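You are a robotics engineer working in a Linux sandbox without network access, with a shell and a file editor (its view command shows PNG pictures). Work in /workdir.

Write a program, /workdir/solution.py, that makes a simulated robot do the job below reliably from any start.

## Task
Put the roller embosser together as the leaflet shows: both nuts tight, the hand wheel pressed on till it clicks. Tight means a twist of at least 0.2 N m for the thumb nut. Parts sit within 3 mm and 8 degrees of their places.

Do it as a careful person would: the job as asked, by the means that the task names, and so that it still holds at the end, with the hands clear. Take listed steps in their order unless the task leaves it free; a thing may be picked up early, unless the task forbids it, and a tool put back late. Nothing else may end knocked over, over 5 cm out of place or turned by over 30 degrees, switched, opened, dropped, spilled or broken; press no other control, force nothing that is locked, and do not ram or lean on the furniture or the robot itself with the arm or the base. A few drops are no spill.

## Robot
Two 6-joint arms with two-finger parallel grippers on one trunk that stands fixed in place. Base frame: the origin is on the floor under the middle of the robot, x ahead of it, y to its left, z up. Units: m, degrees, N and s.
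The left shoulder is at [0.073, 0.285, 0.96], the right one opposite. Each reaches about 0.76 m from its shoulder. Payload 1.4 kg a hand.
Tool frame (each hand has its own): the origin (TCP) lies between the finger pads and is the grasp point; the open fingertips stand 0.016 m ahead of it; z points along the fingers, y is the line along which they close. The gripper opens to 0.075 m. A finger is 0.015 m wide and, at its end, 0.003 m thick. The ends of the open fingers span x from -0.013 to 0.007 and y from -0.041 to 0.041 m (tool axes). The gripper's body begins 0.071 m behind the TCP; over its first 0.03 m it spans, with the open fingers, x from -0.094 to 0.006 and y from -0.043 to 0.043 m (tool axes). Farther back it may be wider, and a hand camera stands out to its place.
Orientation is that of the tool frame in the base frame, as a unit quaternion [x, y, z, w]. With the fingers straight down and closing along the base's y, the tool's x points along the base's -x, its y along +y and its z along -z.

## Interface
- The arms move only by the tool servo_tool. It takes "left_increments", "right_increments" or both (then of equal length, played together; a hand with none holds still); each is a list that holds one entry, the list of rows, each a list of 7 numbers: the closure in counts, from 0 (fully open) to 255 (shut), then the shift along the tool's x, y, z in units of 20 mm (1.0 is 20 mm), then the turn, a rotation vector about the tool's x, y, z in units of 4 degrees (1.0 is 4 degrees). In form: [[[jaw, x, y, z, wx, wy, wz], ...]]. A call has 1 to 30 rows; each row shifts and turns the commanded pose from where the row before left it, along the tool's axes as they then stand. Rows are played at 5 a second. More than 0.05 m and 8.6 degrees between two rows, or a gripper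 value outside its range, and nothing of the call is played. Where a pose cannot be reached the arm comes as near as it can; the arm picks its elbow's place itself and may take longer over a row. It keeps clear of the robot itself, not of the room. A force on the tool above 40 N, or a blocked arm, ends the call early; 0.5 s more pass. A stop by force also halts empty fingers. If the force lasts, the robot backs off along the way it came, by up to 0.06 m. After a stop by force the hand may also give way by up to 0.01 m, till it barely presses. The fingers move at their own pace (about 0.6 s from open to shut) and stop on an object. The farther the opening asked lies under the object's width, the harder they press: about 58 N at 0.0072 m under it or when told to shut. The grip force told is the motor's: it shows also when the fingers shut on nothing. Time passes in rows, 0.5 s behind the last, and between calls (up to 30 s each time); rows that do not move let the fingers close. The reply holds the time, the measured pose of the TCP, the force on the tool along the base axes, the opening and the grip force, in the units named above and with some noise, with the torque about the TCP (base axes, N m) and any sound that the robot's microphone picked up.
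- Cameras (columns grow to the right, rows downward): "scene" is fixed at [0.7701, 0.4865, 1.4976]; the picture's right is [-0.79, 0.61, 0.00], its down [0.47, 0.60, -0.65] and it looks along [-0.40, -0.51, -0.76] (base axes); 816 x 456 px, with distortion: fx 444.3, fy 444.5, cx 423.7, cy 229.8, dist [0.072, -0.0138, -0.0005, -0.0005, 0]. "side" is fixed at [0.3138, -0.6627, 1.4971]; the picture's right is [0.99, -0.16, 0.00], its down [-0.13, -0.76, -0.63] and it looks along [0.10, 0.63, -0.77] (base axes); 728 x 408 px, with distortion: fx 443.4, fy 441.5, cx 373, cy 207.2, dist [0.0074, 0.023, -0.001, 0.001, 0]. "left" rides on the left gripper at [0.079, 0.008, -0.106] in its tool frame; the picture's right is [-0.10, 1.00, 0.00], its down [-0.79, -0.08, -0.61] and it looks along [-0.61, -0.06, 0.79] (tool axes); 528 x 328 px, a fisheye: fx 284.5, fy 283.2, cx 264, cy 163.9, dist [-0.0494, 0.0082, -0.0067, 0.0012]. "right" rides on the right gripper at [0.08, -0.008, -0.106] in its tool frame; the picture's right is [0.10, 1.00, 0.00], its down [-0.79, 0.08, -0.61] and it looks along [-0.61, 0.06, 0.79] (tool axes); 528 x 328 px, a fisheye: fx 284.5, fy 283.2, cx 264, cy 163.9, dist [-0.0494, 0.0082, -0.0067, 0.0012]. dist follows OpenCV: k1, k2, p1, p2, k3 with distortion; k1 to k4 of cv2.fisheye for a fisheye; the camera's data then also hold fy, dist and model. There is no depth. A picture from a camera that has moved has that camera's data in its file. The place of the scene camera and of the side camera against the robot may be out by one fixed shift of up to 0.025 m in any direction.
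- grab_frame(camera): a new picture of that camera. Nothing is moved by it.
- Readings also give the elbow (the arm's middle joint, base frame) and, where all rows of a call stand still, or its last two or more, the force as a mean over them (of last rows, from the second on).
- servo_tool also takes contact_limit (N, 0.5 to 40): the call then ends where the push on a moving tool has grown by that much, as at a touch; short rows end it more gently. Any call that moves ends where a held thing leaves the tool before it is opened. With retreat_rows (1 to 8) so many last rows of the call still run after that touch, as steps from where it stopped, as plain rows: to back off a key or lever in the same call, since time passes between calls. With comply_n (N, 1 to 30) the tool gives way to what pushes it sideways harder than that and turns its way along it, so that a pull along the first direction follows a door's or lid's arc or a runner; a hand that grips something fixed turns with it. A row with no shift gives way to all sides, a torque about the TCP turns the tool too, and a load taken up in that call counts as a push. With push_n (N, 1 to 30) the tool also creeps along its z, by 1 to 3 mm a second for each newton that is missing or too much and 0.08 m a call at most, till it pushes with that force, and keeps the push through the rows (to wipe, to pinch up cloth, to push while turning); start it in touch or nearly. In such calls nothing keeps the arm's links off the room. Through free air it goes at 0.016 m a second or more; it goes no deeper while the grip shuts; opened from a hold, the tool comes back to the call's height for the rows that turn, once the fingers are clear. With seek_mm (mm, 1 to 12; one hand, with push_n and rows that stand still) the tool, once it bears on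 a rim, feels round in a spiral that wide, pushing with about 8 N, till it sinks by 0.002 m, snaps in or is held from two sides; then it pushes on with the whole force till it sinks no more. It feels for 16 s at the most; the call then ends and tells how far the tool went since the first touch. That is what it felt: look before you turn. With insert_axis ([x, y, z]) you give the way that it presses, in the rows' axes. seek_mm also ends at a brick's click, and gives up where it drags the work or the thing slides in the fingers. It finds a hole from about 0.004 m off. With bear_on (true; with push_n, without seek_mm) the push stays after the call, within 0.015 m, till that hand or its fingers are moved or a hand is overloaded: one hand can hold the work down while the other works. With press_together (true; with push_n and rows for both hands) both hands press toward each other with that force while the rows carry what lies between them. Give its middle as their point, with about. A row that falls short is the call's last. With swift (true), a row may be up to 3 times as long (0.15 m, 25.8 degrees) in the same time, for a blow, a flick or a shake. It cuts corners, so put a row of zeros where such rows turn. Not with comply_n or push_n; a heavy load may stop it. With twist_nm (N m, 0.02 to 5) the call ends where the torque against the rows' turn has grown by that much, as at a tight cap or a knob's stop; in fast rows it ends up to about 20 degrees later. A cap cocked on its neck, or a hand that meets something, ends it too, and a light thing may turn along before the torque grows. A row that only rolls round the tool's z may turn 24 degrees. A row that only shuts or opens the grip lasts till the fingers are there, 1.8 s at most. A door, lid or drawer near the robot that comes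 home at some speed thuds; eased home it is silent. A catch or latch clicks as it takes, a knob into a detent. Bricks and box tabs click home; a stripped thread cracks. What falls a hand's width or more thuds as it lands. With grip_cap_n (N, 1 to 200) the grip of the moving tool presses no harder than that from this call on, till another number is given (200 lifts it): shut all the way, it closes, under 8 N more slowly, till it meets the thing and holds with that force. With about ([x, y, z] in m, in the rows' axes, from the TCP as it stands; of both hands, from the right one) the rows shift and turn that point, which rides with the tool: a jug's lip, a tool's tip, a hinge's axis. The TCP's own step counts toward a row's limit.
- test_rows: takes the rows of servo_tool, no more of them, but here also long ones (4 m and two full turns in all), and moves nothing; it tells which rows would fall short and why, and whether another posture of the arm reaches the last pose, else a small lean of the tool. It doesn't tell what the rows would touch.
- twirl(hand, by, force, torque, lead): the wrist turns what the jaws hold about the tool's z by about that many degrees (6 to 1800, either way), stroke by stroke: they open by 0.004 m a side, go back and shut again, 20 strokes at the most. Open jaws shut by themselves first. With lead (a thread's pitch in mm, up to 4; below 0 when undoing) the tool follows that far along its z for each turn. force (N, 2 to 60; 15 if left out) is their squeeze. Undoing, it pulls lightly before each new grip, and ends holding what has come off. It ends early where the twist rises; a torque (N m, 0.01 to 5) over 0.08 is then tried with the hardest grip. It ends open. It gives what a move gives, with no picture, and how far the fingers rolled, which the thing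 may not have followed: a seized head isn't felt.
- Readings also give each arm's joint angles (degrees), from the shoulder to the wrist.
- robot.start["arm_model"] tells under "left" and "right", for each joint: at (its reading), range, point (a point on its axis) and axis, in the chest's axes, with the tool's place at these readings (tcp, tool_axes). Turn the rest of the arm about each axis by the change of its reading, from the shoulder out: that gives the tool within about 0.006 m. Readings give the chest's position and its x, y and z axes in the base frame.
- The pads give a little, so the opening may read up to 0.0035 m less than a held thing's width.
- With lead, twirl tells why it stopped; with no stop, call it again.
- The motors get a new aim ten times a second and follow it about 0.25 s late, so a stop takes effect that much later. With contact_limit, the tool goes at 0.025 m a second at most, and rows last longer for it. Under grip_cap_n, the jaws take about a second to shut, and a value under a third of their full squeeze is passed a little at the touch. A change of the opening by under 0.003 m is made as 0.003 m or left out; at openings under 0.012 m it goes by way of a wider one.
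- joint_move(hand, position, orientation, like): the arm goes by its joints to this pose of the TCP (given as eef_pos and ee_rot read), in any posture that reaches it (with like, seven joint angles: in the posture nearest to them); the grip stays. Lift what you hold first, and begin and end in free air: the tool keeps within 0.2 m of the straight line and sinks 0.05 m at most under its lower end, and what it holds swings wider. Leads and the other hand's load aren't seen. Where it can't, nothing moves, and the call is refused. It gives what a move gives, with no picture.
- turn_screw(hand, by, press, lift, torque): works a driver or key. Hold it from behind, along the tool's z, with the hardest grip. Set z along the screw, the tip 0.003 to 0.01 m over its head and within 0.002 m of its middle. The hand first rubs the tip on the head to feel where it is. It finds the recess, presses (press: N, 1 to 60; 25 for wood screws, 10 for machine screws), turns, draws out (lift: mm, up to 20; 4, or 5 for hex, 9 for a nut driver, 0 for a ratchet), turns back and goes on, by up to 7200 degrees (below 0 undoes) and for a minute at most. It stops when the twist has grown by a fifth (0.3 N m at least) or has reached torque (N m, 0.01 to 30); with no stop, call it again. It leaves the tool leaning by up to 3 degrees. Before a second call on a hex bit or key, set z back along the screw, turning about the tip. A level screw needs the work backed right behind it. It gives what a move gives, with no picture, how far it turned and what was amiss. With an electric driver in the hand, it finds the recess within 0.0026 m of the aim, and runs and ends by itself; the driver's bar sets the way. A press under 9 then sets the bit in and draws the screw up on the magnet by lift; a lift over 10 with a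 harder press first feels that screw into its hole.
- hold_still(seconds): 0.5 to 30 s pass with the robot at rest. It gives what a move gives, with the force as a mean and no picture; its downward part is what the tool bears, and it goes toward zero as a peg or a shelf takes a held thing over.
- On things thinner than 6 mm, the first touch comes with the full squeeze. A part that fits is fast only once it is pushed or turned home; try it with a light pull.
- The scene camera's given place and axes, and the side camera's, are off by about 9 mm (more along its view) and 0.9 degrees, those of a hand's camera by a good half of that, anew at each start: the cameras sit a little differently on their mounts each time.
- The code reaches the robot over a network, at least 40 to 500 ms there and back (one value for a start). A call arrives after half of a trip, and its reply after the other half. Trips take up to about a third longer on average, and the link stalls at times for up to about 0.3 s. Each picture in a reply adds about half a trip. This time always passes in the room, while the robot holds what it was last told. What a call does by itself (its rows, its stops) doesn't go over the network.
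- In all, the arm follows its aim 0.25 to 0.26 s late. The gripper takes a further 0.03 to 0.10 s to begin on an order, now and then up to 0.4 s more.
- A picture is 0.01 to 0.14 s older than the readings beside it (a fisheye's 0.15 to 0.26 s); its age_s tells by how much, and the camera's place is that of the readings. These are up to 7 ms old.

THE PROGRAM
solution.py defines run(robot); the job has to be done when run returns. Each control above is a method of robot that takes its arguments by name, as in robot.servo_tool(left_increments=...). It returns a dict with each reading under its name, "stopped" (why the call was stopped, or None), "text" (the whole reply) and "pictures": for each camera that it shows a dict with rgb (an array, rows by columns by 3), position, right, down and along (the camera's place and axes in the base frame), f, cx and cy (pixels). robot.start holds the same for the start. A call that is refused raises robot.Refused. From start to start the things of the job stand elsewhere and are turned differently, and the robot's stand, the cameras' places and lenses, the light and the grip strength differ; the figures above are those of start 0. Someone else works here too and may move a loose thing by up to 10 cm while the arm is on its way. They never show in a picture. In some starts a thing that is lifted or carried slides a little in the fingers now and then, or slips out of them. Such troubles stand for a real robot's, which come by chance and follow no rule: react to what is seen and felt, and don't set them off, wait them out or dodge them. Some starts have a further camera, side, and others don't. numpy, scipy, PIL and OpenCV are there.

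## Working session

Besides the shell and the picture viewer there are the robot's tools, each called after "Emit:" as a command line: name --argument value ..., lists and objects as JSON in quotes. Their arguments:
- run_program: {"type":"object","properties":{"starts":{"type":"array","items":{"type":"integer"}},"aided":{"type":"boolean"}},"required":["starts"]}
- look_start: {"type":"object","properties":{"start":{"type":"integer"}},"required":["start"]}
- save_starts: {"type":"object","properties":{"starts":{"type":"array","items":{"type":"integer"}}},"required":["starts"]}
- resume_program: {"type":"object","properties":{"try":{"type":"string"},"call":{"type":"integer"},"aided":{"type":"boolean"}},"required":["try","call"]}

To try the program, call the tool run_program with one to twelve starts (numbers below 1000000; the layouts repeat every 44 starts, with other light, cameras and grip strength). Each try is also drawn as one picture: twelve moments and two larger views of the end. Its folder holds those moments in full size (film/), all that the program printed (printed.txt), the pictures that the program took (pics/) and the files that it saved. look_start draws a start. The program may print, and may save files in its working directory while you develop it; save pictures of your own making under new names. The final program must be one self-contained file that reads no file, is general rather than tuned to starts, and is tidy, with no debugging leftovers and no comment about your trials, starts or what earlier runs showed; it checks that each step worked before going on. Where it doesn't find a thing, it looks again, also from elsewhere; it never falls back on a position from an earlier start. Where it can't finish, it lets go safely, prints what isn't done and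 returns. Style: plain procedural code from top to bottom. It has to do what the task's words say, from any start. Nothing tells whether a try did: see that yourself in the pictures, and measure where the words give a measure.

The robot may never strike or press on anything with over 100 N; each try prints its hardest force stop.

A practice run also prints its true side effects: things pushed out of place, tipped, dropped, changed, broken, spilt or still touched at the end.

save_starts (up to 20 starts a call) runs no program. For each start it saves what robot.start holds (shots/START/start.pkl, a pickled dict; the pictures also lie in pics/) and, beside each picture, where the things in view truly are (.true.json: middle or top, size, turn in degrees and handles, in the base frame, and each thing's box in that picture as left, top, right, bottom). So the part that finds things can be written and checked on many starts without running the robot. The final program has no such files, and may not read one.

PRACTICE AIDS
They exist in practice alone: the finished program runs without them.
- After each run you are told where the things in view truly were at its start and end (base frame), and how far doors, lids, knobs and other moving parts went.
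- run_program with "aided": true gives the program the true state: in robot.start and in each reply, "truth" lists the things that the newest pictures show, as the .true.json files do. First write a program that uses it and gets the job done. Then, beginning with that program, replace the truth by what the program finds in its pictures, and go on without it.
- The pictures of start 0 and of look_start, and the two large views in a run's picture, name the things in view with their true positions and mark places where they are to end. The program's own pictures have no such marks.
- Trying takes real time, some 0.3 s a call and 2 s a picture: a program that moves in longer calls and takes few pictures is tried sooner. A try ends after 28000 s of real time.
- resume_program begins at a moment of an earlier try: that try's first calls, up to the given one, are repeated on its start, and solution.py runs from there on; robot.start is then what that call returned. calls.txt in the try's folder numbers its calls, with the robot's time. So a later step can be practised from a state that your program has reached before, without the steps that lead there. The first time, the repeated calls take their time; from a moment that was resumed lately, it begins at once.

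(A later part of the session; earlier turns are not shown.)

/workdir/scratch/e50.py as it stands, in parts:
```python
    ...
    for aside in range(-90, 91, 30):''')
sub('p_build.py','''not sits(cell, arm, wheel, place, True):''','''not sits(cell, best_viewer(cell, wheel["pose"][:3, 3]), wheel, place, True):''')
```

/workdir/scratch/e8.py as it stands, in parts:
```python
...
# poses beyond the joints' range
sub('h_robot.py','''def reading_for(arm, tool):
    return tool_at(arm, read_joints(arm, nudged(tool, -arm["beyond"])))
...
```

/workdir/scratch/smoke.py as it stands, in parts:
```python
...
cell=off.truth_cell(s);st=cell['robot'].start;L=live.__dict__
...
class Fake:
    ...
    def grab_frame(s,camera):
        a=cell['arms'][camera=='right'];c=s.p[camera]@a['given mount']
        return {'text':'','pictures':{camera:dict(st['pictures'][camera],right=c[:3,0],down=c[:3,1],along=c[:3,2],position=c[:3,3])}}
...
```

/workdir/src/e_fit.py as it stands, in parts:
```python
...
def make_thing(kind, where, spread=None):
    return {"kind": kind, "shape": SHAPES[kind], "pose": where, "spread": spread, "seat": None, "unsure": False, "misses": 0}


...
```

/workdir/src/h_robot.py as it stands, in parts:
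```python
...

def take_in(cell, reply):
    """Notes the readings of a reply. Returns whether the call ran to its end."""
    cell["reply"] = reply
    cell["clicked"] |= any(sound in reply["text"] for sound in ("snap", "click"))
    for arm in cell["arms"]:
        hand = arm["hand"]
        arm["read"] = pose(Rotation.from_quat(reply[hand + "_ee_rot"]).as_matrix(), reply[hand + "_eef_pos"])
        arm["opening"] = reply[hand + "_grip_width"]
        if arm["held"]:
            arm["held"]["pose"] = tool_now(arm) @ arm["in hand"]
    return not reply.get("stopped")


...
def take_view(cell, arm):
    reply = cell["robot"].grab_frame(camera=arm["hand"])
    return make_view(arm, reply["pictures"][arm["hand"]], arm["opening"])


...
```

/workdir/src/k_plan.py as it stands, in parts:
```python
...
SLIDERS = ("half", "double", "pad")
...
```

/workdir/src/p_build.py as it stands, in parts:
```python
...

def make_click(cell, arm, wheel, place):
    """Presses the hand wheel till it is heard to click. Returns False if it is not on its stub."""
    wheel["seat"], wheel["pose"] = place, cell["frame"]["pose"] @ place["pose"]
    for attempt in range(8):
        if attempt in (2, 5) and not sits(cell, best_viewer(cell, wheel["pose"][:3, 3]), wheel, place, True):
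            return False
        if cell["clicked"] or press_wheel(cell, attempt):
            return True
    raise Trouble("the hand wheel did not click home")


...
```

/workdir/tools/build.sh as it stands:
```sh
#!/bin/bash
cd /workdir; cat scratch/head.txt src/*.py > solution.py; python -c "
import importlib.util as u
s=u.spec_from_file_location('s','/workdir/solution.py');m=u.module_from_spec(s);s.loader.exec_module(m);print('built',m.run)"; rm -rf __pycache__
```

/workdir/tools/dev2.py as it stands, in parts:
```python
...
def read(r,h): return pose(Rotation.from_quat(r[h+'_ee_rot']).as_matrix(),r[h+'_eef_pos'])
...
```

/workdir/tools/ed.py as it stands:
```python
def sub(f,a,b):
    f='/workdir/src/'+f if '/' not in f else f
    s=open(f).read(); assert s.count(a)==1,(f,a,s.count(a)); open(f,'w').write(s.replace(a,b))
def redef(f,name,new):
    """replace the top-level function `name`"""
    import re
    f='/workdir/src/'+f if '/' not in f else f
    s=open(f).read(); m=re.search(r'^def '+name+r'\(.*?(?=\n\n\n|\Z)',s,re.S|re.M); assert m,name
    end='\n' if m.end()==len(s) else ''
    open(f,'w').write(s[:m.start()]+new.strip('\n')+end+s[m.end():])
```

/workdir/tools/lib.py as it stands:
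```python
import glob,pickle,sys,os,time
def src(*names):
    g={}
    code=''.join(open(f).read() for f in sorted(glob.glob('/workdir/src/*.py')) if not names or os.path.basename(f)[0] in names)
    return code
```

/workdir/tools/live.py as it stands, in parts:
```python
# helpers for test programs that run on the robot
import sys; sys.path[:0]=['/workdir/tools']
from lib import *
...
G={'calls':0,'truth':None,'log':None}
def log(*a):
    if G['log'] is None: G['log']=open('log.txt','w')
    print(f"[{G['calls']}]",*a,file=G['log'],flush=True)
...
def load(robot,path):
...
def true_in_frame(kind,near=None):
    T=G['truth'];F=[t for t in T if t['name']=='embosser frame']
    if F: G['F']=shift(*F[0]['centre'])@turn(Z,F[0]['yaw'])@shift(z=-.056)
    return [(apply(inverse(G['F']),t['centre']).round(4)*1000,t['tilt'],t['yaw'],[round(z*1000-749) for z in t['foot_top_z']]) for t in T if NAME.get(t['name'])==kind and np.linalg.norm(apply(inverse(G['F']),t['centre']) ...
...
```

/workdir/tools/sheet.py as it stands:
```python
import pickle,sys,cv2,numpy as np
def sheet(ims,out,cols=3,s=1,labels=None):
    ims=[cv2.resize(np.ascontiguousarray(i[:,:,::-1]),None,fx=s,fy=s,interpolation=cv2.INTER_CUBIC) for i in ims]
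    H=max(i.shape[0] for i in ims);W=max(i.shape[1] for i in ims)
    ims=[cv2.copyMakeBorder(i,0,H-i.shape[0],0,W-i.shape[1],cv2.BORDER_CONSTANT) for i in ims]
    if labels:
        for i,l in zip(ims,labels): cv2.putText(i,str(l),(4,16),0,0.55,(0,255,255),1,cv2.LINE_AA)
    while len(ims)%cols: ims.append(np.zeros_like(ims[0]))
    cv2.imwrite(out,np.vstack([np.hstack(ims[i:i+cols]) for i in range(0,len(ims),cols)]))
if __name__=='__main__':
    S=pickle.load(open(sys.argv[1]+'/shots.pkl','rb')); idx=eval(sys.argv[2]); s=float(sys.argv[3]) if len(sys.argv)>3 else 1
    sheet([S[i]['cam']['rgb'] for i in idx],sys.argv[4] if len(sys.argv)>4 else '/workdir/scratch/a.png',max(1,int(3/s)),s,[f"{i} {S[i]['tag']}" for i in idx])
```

```bash
cd /workdir; export OMP_NUM_THREADS=1 OPENBLAS_NUM_THREADS=1; cat > scratch/k4.py <<'E'
import sys,glob,os,re; sys.path[:0]=['/workdir/tools']
import live
from live import *
for lg in sorted(glob.glob('runs/0[234]*/log.txt')):
    s=open(lg).read();d=os.path.dirname(lg)
    if 'PRESSED False' not in s: continue
    print(d,re.findall(r'\[(\d+)\] PRESSED (\w+)',s),'shut widths',[w for w in re.findall(r' w (0\.0[23]\d+)',s[s.index('SAVED wheel'):])])
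    for f in sorted(glob.glob(d+'/*.view'))[-4:]:
        T=pickle.load(open(f,'rb'))['truth'];G['truth']=T
        if T: print('   ',os.path.basename(f),[(a[0][0],a[1]) for a in true_in_frame('wheel')],[a[0][0] for a in true_in_frame('rubber')])
E
python scratch/k4.py; grep -h -B3 -A1 "heard: snap" runs/04[1-7]*/log.txt | grep -o "snap\| w 0.0[23][0-9]*" | tr '\n' ' '
```

```text
runs/029_start5 [('613', 'False'), ('625', 'False'), ('637', 'False')] shut widths []
    601_check_wheel.view [] [np.float64(8.1)]
    604_look.view [] [np.float64(8.1)]
    616_look.view [] [np.float64(8.1)]
    628_look.view [] [np.float64(8.1)]
runs/029_start7 [('518', 'False'), ('530', 'False'), ('542', 'False')] shut widths []
    506_check_wheel.view [(np.float64(105.30000000000001), 90)] [np.float64(8.9)]
    509_look.view [(np.float64(105.30000000000001), 90)] [np.float64(8.9)]
    521_look.view [(np.float64(105.30000000000001), 90)] [np.float64(8.9)]
    533_look.view [(np.float64(105.30000000000001), 90)] [np.float64(8.9)]
runs/029_start8 [('478', 'False'), ('490', 'False'), ('502', 'False')] shut widths []
    465_check_wheel.view [(np.float64(104.6), 90)] [np.float64(8.4)]
    469_look.view [(np.float64(104.6), 90)] [np.float64(8.4)]
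    481_look.view [(np.float64(104.6), 90)] [np.float64(8.4)]
    493_look.view [(np.float64(104.6), 90)] [np.float64(8.4)]
runs/035_start1 [('658', 'False'), ('668', 'True')] shut widths ['0.035', '0.0357']
    642_wheel.view [(np.float64(106.0), 90)] [np.float64(7.9)]
    646_check_wheel.view [(np.float64(106.0), 90)] [np.float64(7.9)]
    649_look.view [(np.float64(106.0), 90)] [np.float64(7.9)]
    660_look.view [(np.float64(105.2), 90)] [np.float64(7.8)]
runs/039_start597 [('642', 'False'), ('651', 'True')] shut widths ['0.0343', '0.0343', '0.0361']
    628_check_wheel.view [(np.float64(107.6), 90)] [np.float64(10.3)]
    630_check_wheel.view [(np.float64(107.6), 90)] [np.float64(10.3)]
    633_look.view [(np.float64(107.6), 90)] [np.float64(10.3)]
    644_look.view [(np.float64(104.4), 90)] [np.float64(8.0)]
runs/041_start706 [('491', 'False'), ('501', 'True')] shut widths ['0.0347', '0.0343', '0.0366']
    468_wheel.view [] [np.float64(10.8)]
    476_wheel.view [(np.float64(103.6), 88)] [np.float64(7.2)]
    481_look.view [(np.float64(103.6), 90)] [np.float64(8.1)]
    493_look.view [(np.float64(104.1), 90)] [np.float64(8.1)]
runs/044_start932 [('477', 'False'), ('488', 'True')] shut widths ['0.0343', '0.034', '0.0362']
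    458_wheel.view [] [np.float64(7.8)]
    464_wheel.view [(np.float64(104.4), 89)] [np.float64(7.8)]
    469_look.view [(np.float64(104.4), 90)] [np.float64(7.8)]
    479_look.view [(np.float64(104.89999999999999), 90)] [np.float64(8.4)]
snap  w 0.0366 snap  w 0.0362 snap  w 0.036 snap  w 0.0365 snap  w 0.0365 snap  w 0.0364 snap  w 0.0361 snap  w 0.0356 snap  w 0.0363 snap  w 0.0365 snap  w 0.0353 snap  w 0.0338 snap  w 0.034 snap  w 0.036 snap  w 0.0363 snap  w 0.0356 snap  w 0.0362 snap  w 0.0362 snap  w 0.0358 snap  w 0.036 snap  w 0.0358 snap  w 0.0363 snap  w 0.036 snap  w 0.036 snap  w 0.0358 snap  w 0.036 snap  w 0.0357 snap  w 0.0359 snap  w 0.0355 snap  w 0.0363 snap  w 0.0364 snap  w 0.0363 
```

```bash
cd /workdir; export OMP_NUM_THREADS=1 OPENBLAS_NUM_THREADS=1; cat > scratch/e51.py <<'E'
import sys; sys.path[:0]=['/workdir/tools']
from ed import *
sub('h_robot.py','''def take_in(cell, reply):''','''def listen(cell, reply):
    cell["clicked"] |= any(sound in reply.get("text", "") for sound in ("snap", "click"))


def take_in(cell, reply):''')
sub('h_robot.py','''    cell["clicked"] |= any(sound in reply["text"] for sound in ("snap", "click"))
    for arm''','''    listen(cell, reply)
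    for arm''')
sub('h_robot.py','''grab_frame(camera=arm["hand"])
''','''grab_frame(camera=arm["hand"])
    listen(cell, reply)
''')
sub('p_build.py','''def make_click(cell, arm, wheel, place):''','''def make_click(cell, _, wheel, place):''')
E
python scratch/e51.py; python tools/lint.py; tools/build.sh; ls -la solution.py; diff scratch/solution_048.py solution.py; cat scratch/smoke.py | head -80; grep -h "HEARD" runs/0[34]*/log.txt | cut -c1-200 | sed 's/^\[[0-9]*\]//' | sort | uniq -c | sort -rn | head
```

```text
unused top ['run']
twice set()
patch unused  undefined {'boxes'} shadows 
strings once ['nij,nj->ni', 'position', 'ni,nij->nj', 'swift', 'feed plate', 'hand wheel', ' did not go in', '_grip_width', '_increments', 'point', 'thumb nut', 'vi,gij,vj->vg', 'Stopped:', 'Not done:', 'down', 'along', 'ij', 'text', '', 'snap', 'click', '_eef_pos', 'ZY', 'spring pad', 'top bridge', ' was found', 'ZYX', 'left the tool', 'arm_model', 'chest position', 'no ', ', ', '_finger_force', '_wrist_torque', '_ee_rot', 'double bearing', 'flower roller', '_wrist_force', 'rubber roller']
lines 2821 longest 140 >140: 0
built <function run at 0x7fe2d8312c00>
-rw-r--r-- 1 agent agent 148593 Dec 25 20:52 solution.py
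1115a1116,1119
> def listen(cell, reply):
>     cell["clicked"] |= any(sound in reply.get("text", "") for sound in ("snap", "click"))
> 
> 
1119c1123
<     cell["clicked"] |= any(sound in reply["text"] for sound in ("snap", "click"))
---
>     listen(cell, reply)
1185a1190
>     listen(cell, reply)
1957a1963
>     park(cell, other_arm(cell, arm))
2501a2508,2513
> def perched_poses(kind, place):
>     """Poses in the frame in which a bearing or a pad may lie tilted on top of its posts."""
>     found = [place @ turn(X, angle) for angle in range(-90, 91, 15)]
>     return [shift(z=entry_rise(kind, where) - 5 * MM) @ where for where in found]
> 
> 
2517,2518c2529,2530
< def fit_in_frame(cell, views, thing, poses):
<     """The part's best fit close to one of these poses in the frame, marked with whether the views bear it out."""
---
> def fit_in_frame(cell, views, thing, poses, roughly=False):
>     """The part's best fit close to one of these poses in the frame, or roughly at one, marked with whether the views bear it out."""
2520c2532,2533
<     spread = spread_of((2 * MM if kind in ROLLERS else 0.6 * MM, 0.6 * MM, 0.5 * MM), 0.8, cell["frame"]["pose"][:3, :3])
---
>     millimetres, degrees = ((1.5, 4, 4), (8, 3, 3)) if roughly else ((2 if kind in ROLLERS else 0.6, 0.6, 0.5), 0.8)
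>     spread = spread_of(np.array(millimetres) * MM, degrees, cell["frame"]["pose"][:3, :3])
2522a2536,2537
>         if roughly:
>             search_thing(views, guess, others)
2545a2561,2564
>     if kind in SLIDERS:
>         perched = fit_in_frame(cell, views, thing, perched_poses(kind, place["pose"]), True)
>         if perched["there"] and perched["support"] > max(stuck["support"] * stuck["there"], 0.3):
>             stuck = perched
2763c2782
< def make_click(cell, arm, wheel, place):
---
> def make_click(cell, _, wheel, place):
2767c2786
<         if attempt in (2, 5) and not sits(cell, arm, wheel, place, True):
---
>         if attempt in (2, 5) and not sits(cell, best_viewer(cell, wheel["pose"][:3, 3]), wheel, place, True):
# runs the program's logic against a kinematic fake; vision results are forced. usage: smoke.py layout failure_rate seed
import sys,os; sys.path[:0]=['/workdir/tools']
os.makedirs('/tmp/smoke'+sys.argv[3],exist_ok=True);os.chdir('/tmp/smoke'+sys.argv[3])
import live
from live import *
import off,random
s,P,seed=int(sys.argv[1]),float(sys.argv[2]),int(sys.argv[3]);random.seed(seed)
cell=off.truth_cell(s);st=cell['robot'].start;L=live.__dict__
for a in cell['arms']: a['white']=np.array([200.,200,200])
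for t in cell['things']: t['support']=.5
bad=lambda w=1: random.random()<P*w
class Fake:
    Refused=RuntimeError;start=st
    def __init__(s): s.p={a['hand']:a['read'] for a in cell['arms']};s.w={'left':.075,'right':.075};s.t=0;s.n=0
    def rep(s,stopped=None,text=''):
        r=dict(text=text,stopped=stopped,time_s=s.t)
        for h,p in s.p.items(): r.update({h+'_eef_pos':p[:3,3],h+'_ee_rot':Rotation.from_matrix(p[:3,:3]).as_quat(),h+'_grip_width':s.w[h],h+'_finger_force':50,h+'_wrist_force':[0,0,0],h+'_wrist_torque':[0,0,.4]})
        return r
    def servo_tool(s,**k):
        stop=None
        for a in cell['arms']:
            h=a['hand']
            for row in k.get(h+'_increments',[[]])[0]:
                assert len(row)==7 and np.isfinite(row).all()
                f=3 if k.get('swift') else 1
                assert np.linalg.norm(row[1:4])*.02<=.05*f and np.linalg.norm(row[4:])*4<=8.6*f,row
                s.p[h]=s.p[h]@pose(spin(np.radians(4*np.array(row[4:]))),.02*np.array(row[1:4]));s.t+=.2
                s.w[h]=max(.075*(1-row[0]/255),(G.get('w') or 0)*(0 if bad(.004) else 1))
        if 'twist_nm' in k: s.n+=1;stop='twist' if s.n%5==0 else None
        return s.rep(stop,'heard: snap' if G.get('press') and not bad() else '')
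    def grab_frame(s,camera):
        a=cell['arms'][camera=='right'];c=s.p[camera]@a['given mount']
        return {'text':'','pictures':{camera:dict(st['pictures'][camera],right=c[:3,0],down=c[:3,1],along=c[:3,2],position=c[:3,3])}}
L['shot']=L['keep']=L['save']=lambda *a,**k:None
L['search_step']=lambda *a,**k:np.zeros(6)
def adjust_(views,things,*a,**k):
    for t in things: t['support']=.05 if bad(.3) else .6-30*(np.linalg.norm(t['pose'][:3,3]-(cell['frame']['pose']@G['S']['pose'])[:3,3])*G['fit'] if G.get('fit') else 0);t['seen']=300;t['colour']=0
L['adjust']=adjust_;L['colour_share']=lambda *a:1.
L['settle']=lambda c,v,g,*a,**k:adjust_(v,[g])
L['appraise']=lambda v,t,o:(t.update(distinct=t['support']-.25,bare=0),G.update(appraised=t))
G['adj']=[[dict(support=0,seen=0)]]*2
L['fit_at']=lambda *a,**k:None;L['with_groove']=lambda v,a,b:b
def survey_(c): pass
L['survey']=survey_;L['make_cell']=lambda r:(cell.update(robot=r),take_in(cell,F.rep()),cell)[2]
spare=[make_thing(t['kind'],t['pose']) for t in cell['things']]
def find_parts_(c,v,kind,n=0):
    if missing(c,kind) and not bad():
        o=[t for t in spare if t['kind']==kind and not any(overlap(t,u) for u in c['things'])]
        if o: c['things'].append(make_thing(kind,o[0]['pose']))
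L['find_parts']=find_parts_
def flag(name,key,val):
    f=L[name]
    def g(*a,**k):
        old=G.get(key);G[key]=val(*a)
        try: return f(*a,**k)
        finally: G[key]=old
    L[name]=g
flag('make_move','w',lambda c,p,*a:p['width']);flag('drag','w',lambda c,p:p['width']);flag('screw_down','w',lambda *a:.026);flag('press_wheel','press',lambda *a:1)
flag('fit_part','S',lambda c,p:p);flag('fit_in_frame','fit',lambda *a:1);flag('lay_aside','w',lambda *a:.019)
f0=L['pick_up']
def pick_(c,p): G['w']=p['width'];return f0(c,p)
L['pick_up']=pick_
f1=L['twist_lag'];L['twist_lag']=lambda a:4 if sys._getframe(1).f_code.co_name=='tighten' else 0
f2=L['offset_now'];L['offset_now']=lambda *a:f2(*a)+(Z*.02 if bad(.5) else 0)
if len(sys.argv)>4: L['DROP'].update({k:.5 for k in COUNTS})
F=Fake();L['run'](F)
print(open('log.txt').read()[-300:])
```

```bash
cd /workdir; export OMP_NUM_THREADS=1 OPENBLAS_NUM_THREADS=1; for a in "15 0.25 1" "23 0.45 2" "7 0.4 3"; do timeout 170 python scratch/smoke.py $a 2>&1 | tail -4 | cut -c1-200; done; grep -c "fit " /tmp/smoke2/log.txt; grep -h "PRESSED" /tmp/smoke[123]/log.txt; cp solution.py scratch/solution_049.py
```

```text
[397]        lag [ 0. -0.  0. -0. -0.  0.] F [0, 0, 0] T [0, 0, 0.4] w 0.066 
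[397] PRESSED True t=352
[398] END t=357 cpu 22

[411]        lag [ 0.  0.  0. -0. -0.  0.] F [0, 0, 0] T [0, 0, 0.4] w 0.066 
[411] PRESSED True t=358
[412] END t=363 cpu 16

[382]        lag [ 0.  0. -0.  0. -0.  0.] F [0, 0, 0] T [0, 0, 0.4] w 0.066 
[382] PRESSED True t=336
[383] END t=341 cpu 21

32
[397] PRESSED True t=352
[411] PRESSED True t=358
[382] PRESSED True t=336
```

```bash
cd /workdir; export OMP_NUM_THREADS=1 OPENBLAS_NUM_THREADS=1; python - <<'E'
s=open('scratch/smoke.py').read()
s=s.replace("F=Fake();","""
f3=L['press_wheel']
def pw(c,n):
    r=f3(c,n)
    if n<6: c['clicked']=False;return False
    return r
L['press_wheel']=pw
f4=L['fit_in_frame'];seen={}
def ff(c,v,t,p,roughly=False):
    g=f4(c,v,t,p,roughly);key=id(G['S'])
    if t['kind'] in SLIDERS and key not in seen:
        if roughly: seen[key]=1;g=make_thing(t['kind'],c['frame']['pose']@p[random.choice([2,3,4,8,9,10])]);g.update(there=True,support=.5);log('PERCHED')
        else: g['there']=False
    return g
L['fit_in_frame']=ff
F=Fake();""")
open('scratch/smoke2.py','w').write(s)
E
for a in "23 0.0 4" "15 0.1 5"; do timeout 250 python scratch/smoke2.py $a 2>&1 | tail -4 | cut -c1-200; done; grep -h "PRESSED\|PERCHED\|PLAN\|SEAT" /tmp/smoke4/log.txt | cut -c1-110
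```

```text
[604]        lag [ 0. -0. -0. -0.  0.  0.] F [0, 0, 0] T [0, 0, 0.4] w 0.066 
[604] PRESSED True t=502
[605] END t=506 cpu 29

[615]        lag [ 0.  0.  0.  0. -0. -0.] F [0, 0, 0] T [0, 0, 0.4] w 0.066 
[615] PRESSED True t=507
[616] END t=512 cpu 30

[13] ==== SEAT 0 lower half bearing t=17
[13] PLAN half t=17 cpu 0.3 right cost 19 moves 1 rise 10.2 open 33 w 19 skew 0
[38] PERCHED
[38] PLAN half t=36 cpu 0.1 left cost 34 moves 1 rise 0.0 open 33 w 19 skew 0
[59] ==== SEAT 1 lower half bearing t=55
[59] PLAN half t=55 cpu 0.1 right cost 30 moves 1 rise 15.6 open 33 w 19 skew 0
[83] PERCHED
[83] PLAN half t=77 cpu 0.3 left cost 41 moves 1 rise 16.1 open 33 w 19 skew 0
[103] ==== SEAT 2 rubber roller t=92
[103] PLAN rubber t=92 cpu 0.5 left cost 15 moves 1 rise 0.0 open 44 w 30 skew 0
[124] ==== SEAT 3 double bearing t=108
[124] PLAN double t=108 cpu 0.2 right cost 10 moves 1 rise 0.7 open 33 w 19 skew 0
[148] PERCHED
[148] PLAN double t=129 cpu 0.2 left cost 13 moves 1 rise 0.7 open 33 w 19 skew 0
[168] ==== SEAT 4 double bearing t=149
[168] PLAN double t=149 cpu 0.1 left cost 38 moves 1 rise 2.8 open 33 w 19 skew 0
[191] PERCHED
[191] PLAN double t=165 cpu 0.1 left cost 26 moves 1 rise 2.4 open 33 w 19 skew 0
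[210] ==== SEAT 5 flower roller t=178
[210] PLAN flower t=178 cpu 0.2 left cost 13 moves 1 rise 0.0 open 44 w 30 skew 0
[231] ==== SEAT 6 upper half bearing t=194
[231] PLAN half t=194 cpu 0.2 right cost 12 moves 1 rise 3.2 open 33 w 19 skew 0
[254] PERCHED
[254] PLAN half t=211 cpu 0.5 left cost 38 moves 1 rise 10.7 open 33 w 19 skew 0
[273] ==== SEAT 7 upper half bearing t=229
[273] PLAN half t=229 cpu 0.1 left cost 15 moves 1 rise 3.2 open 33 w 19 skew 0
[295] PERCHED
[295] PLAN half t=245 cpu 1.0 left cost 16 moves 1 rise 3.6 open 33 w 19 skew 0
[313] ==== SEAT 8 spring pad t=258
[313] PLAN pad t=258 cpu 0.2 right cost 9 moves 1 rise 0.0 open 33 w 19 skew 0
[335] PERCHED
[335] PLAN pad t=277 cpu 0.4 left cost 15 moves 1 rise 2.2 open 33 w 19 skew 0
[353] ==== SEAT 9 spring pad t=295
[353] PLAN pad t=295 cpu 0.1 left cost 14 moves 1 rise 0.3 open 33 w 19 skew 0
[374] PERCHED
[374] PLAN pad t=308 cpu 0.2 left cost 13 moves 1 rise 2.7 open 33 w 19 skew 0
[391] ==== SEAT 10 top bridge t=319
[391] PLAN bridge t=319 cpu 0.2 left cost 10 moves 1 rise 0.0 open 38 w 24 skew 0
[408] ==== SEAT 11 thumb nut t=332
[408] PLAN nut t=332 cpu 0.6 right cost 17 moves 1 rise 0.0 open 40 w 26 skew 0
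[448] ==== SEAT 12 thumb nut t=375
[448] PLAN nut t=375 cpu 0.5 right cost 25 moves 1 rise 0.0 open 40 w 26 skew 0
[488] ==== SEAT 13 feed plate t=422
[488] PLAN feed t=422 cpu 0.2 right cost 23 moves 1 rise 0.0 open 12 w 3 skew 0
[509] ==== SEAT 14 hand wheel t=439
[509] PLAN wheel t=439 cpu 0.1 right cost 21 moves 1 rise 0.0 open 62 w 48 skew 0
[540] PRESSED True t=468
[550] PRESSED True t=472
[562] PRESSED True t=481
[572] PRESSED True t=485
[582] PRESSED True t=489
[594] PRESSED True t=497
[604] PRESSED True t=502
```

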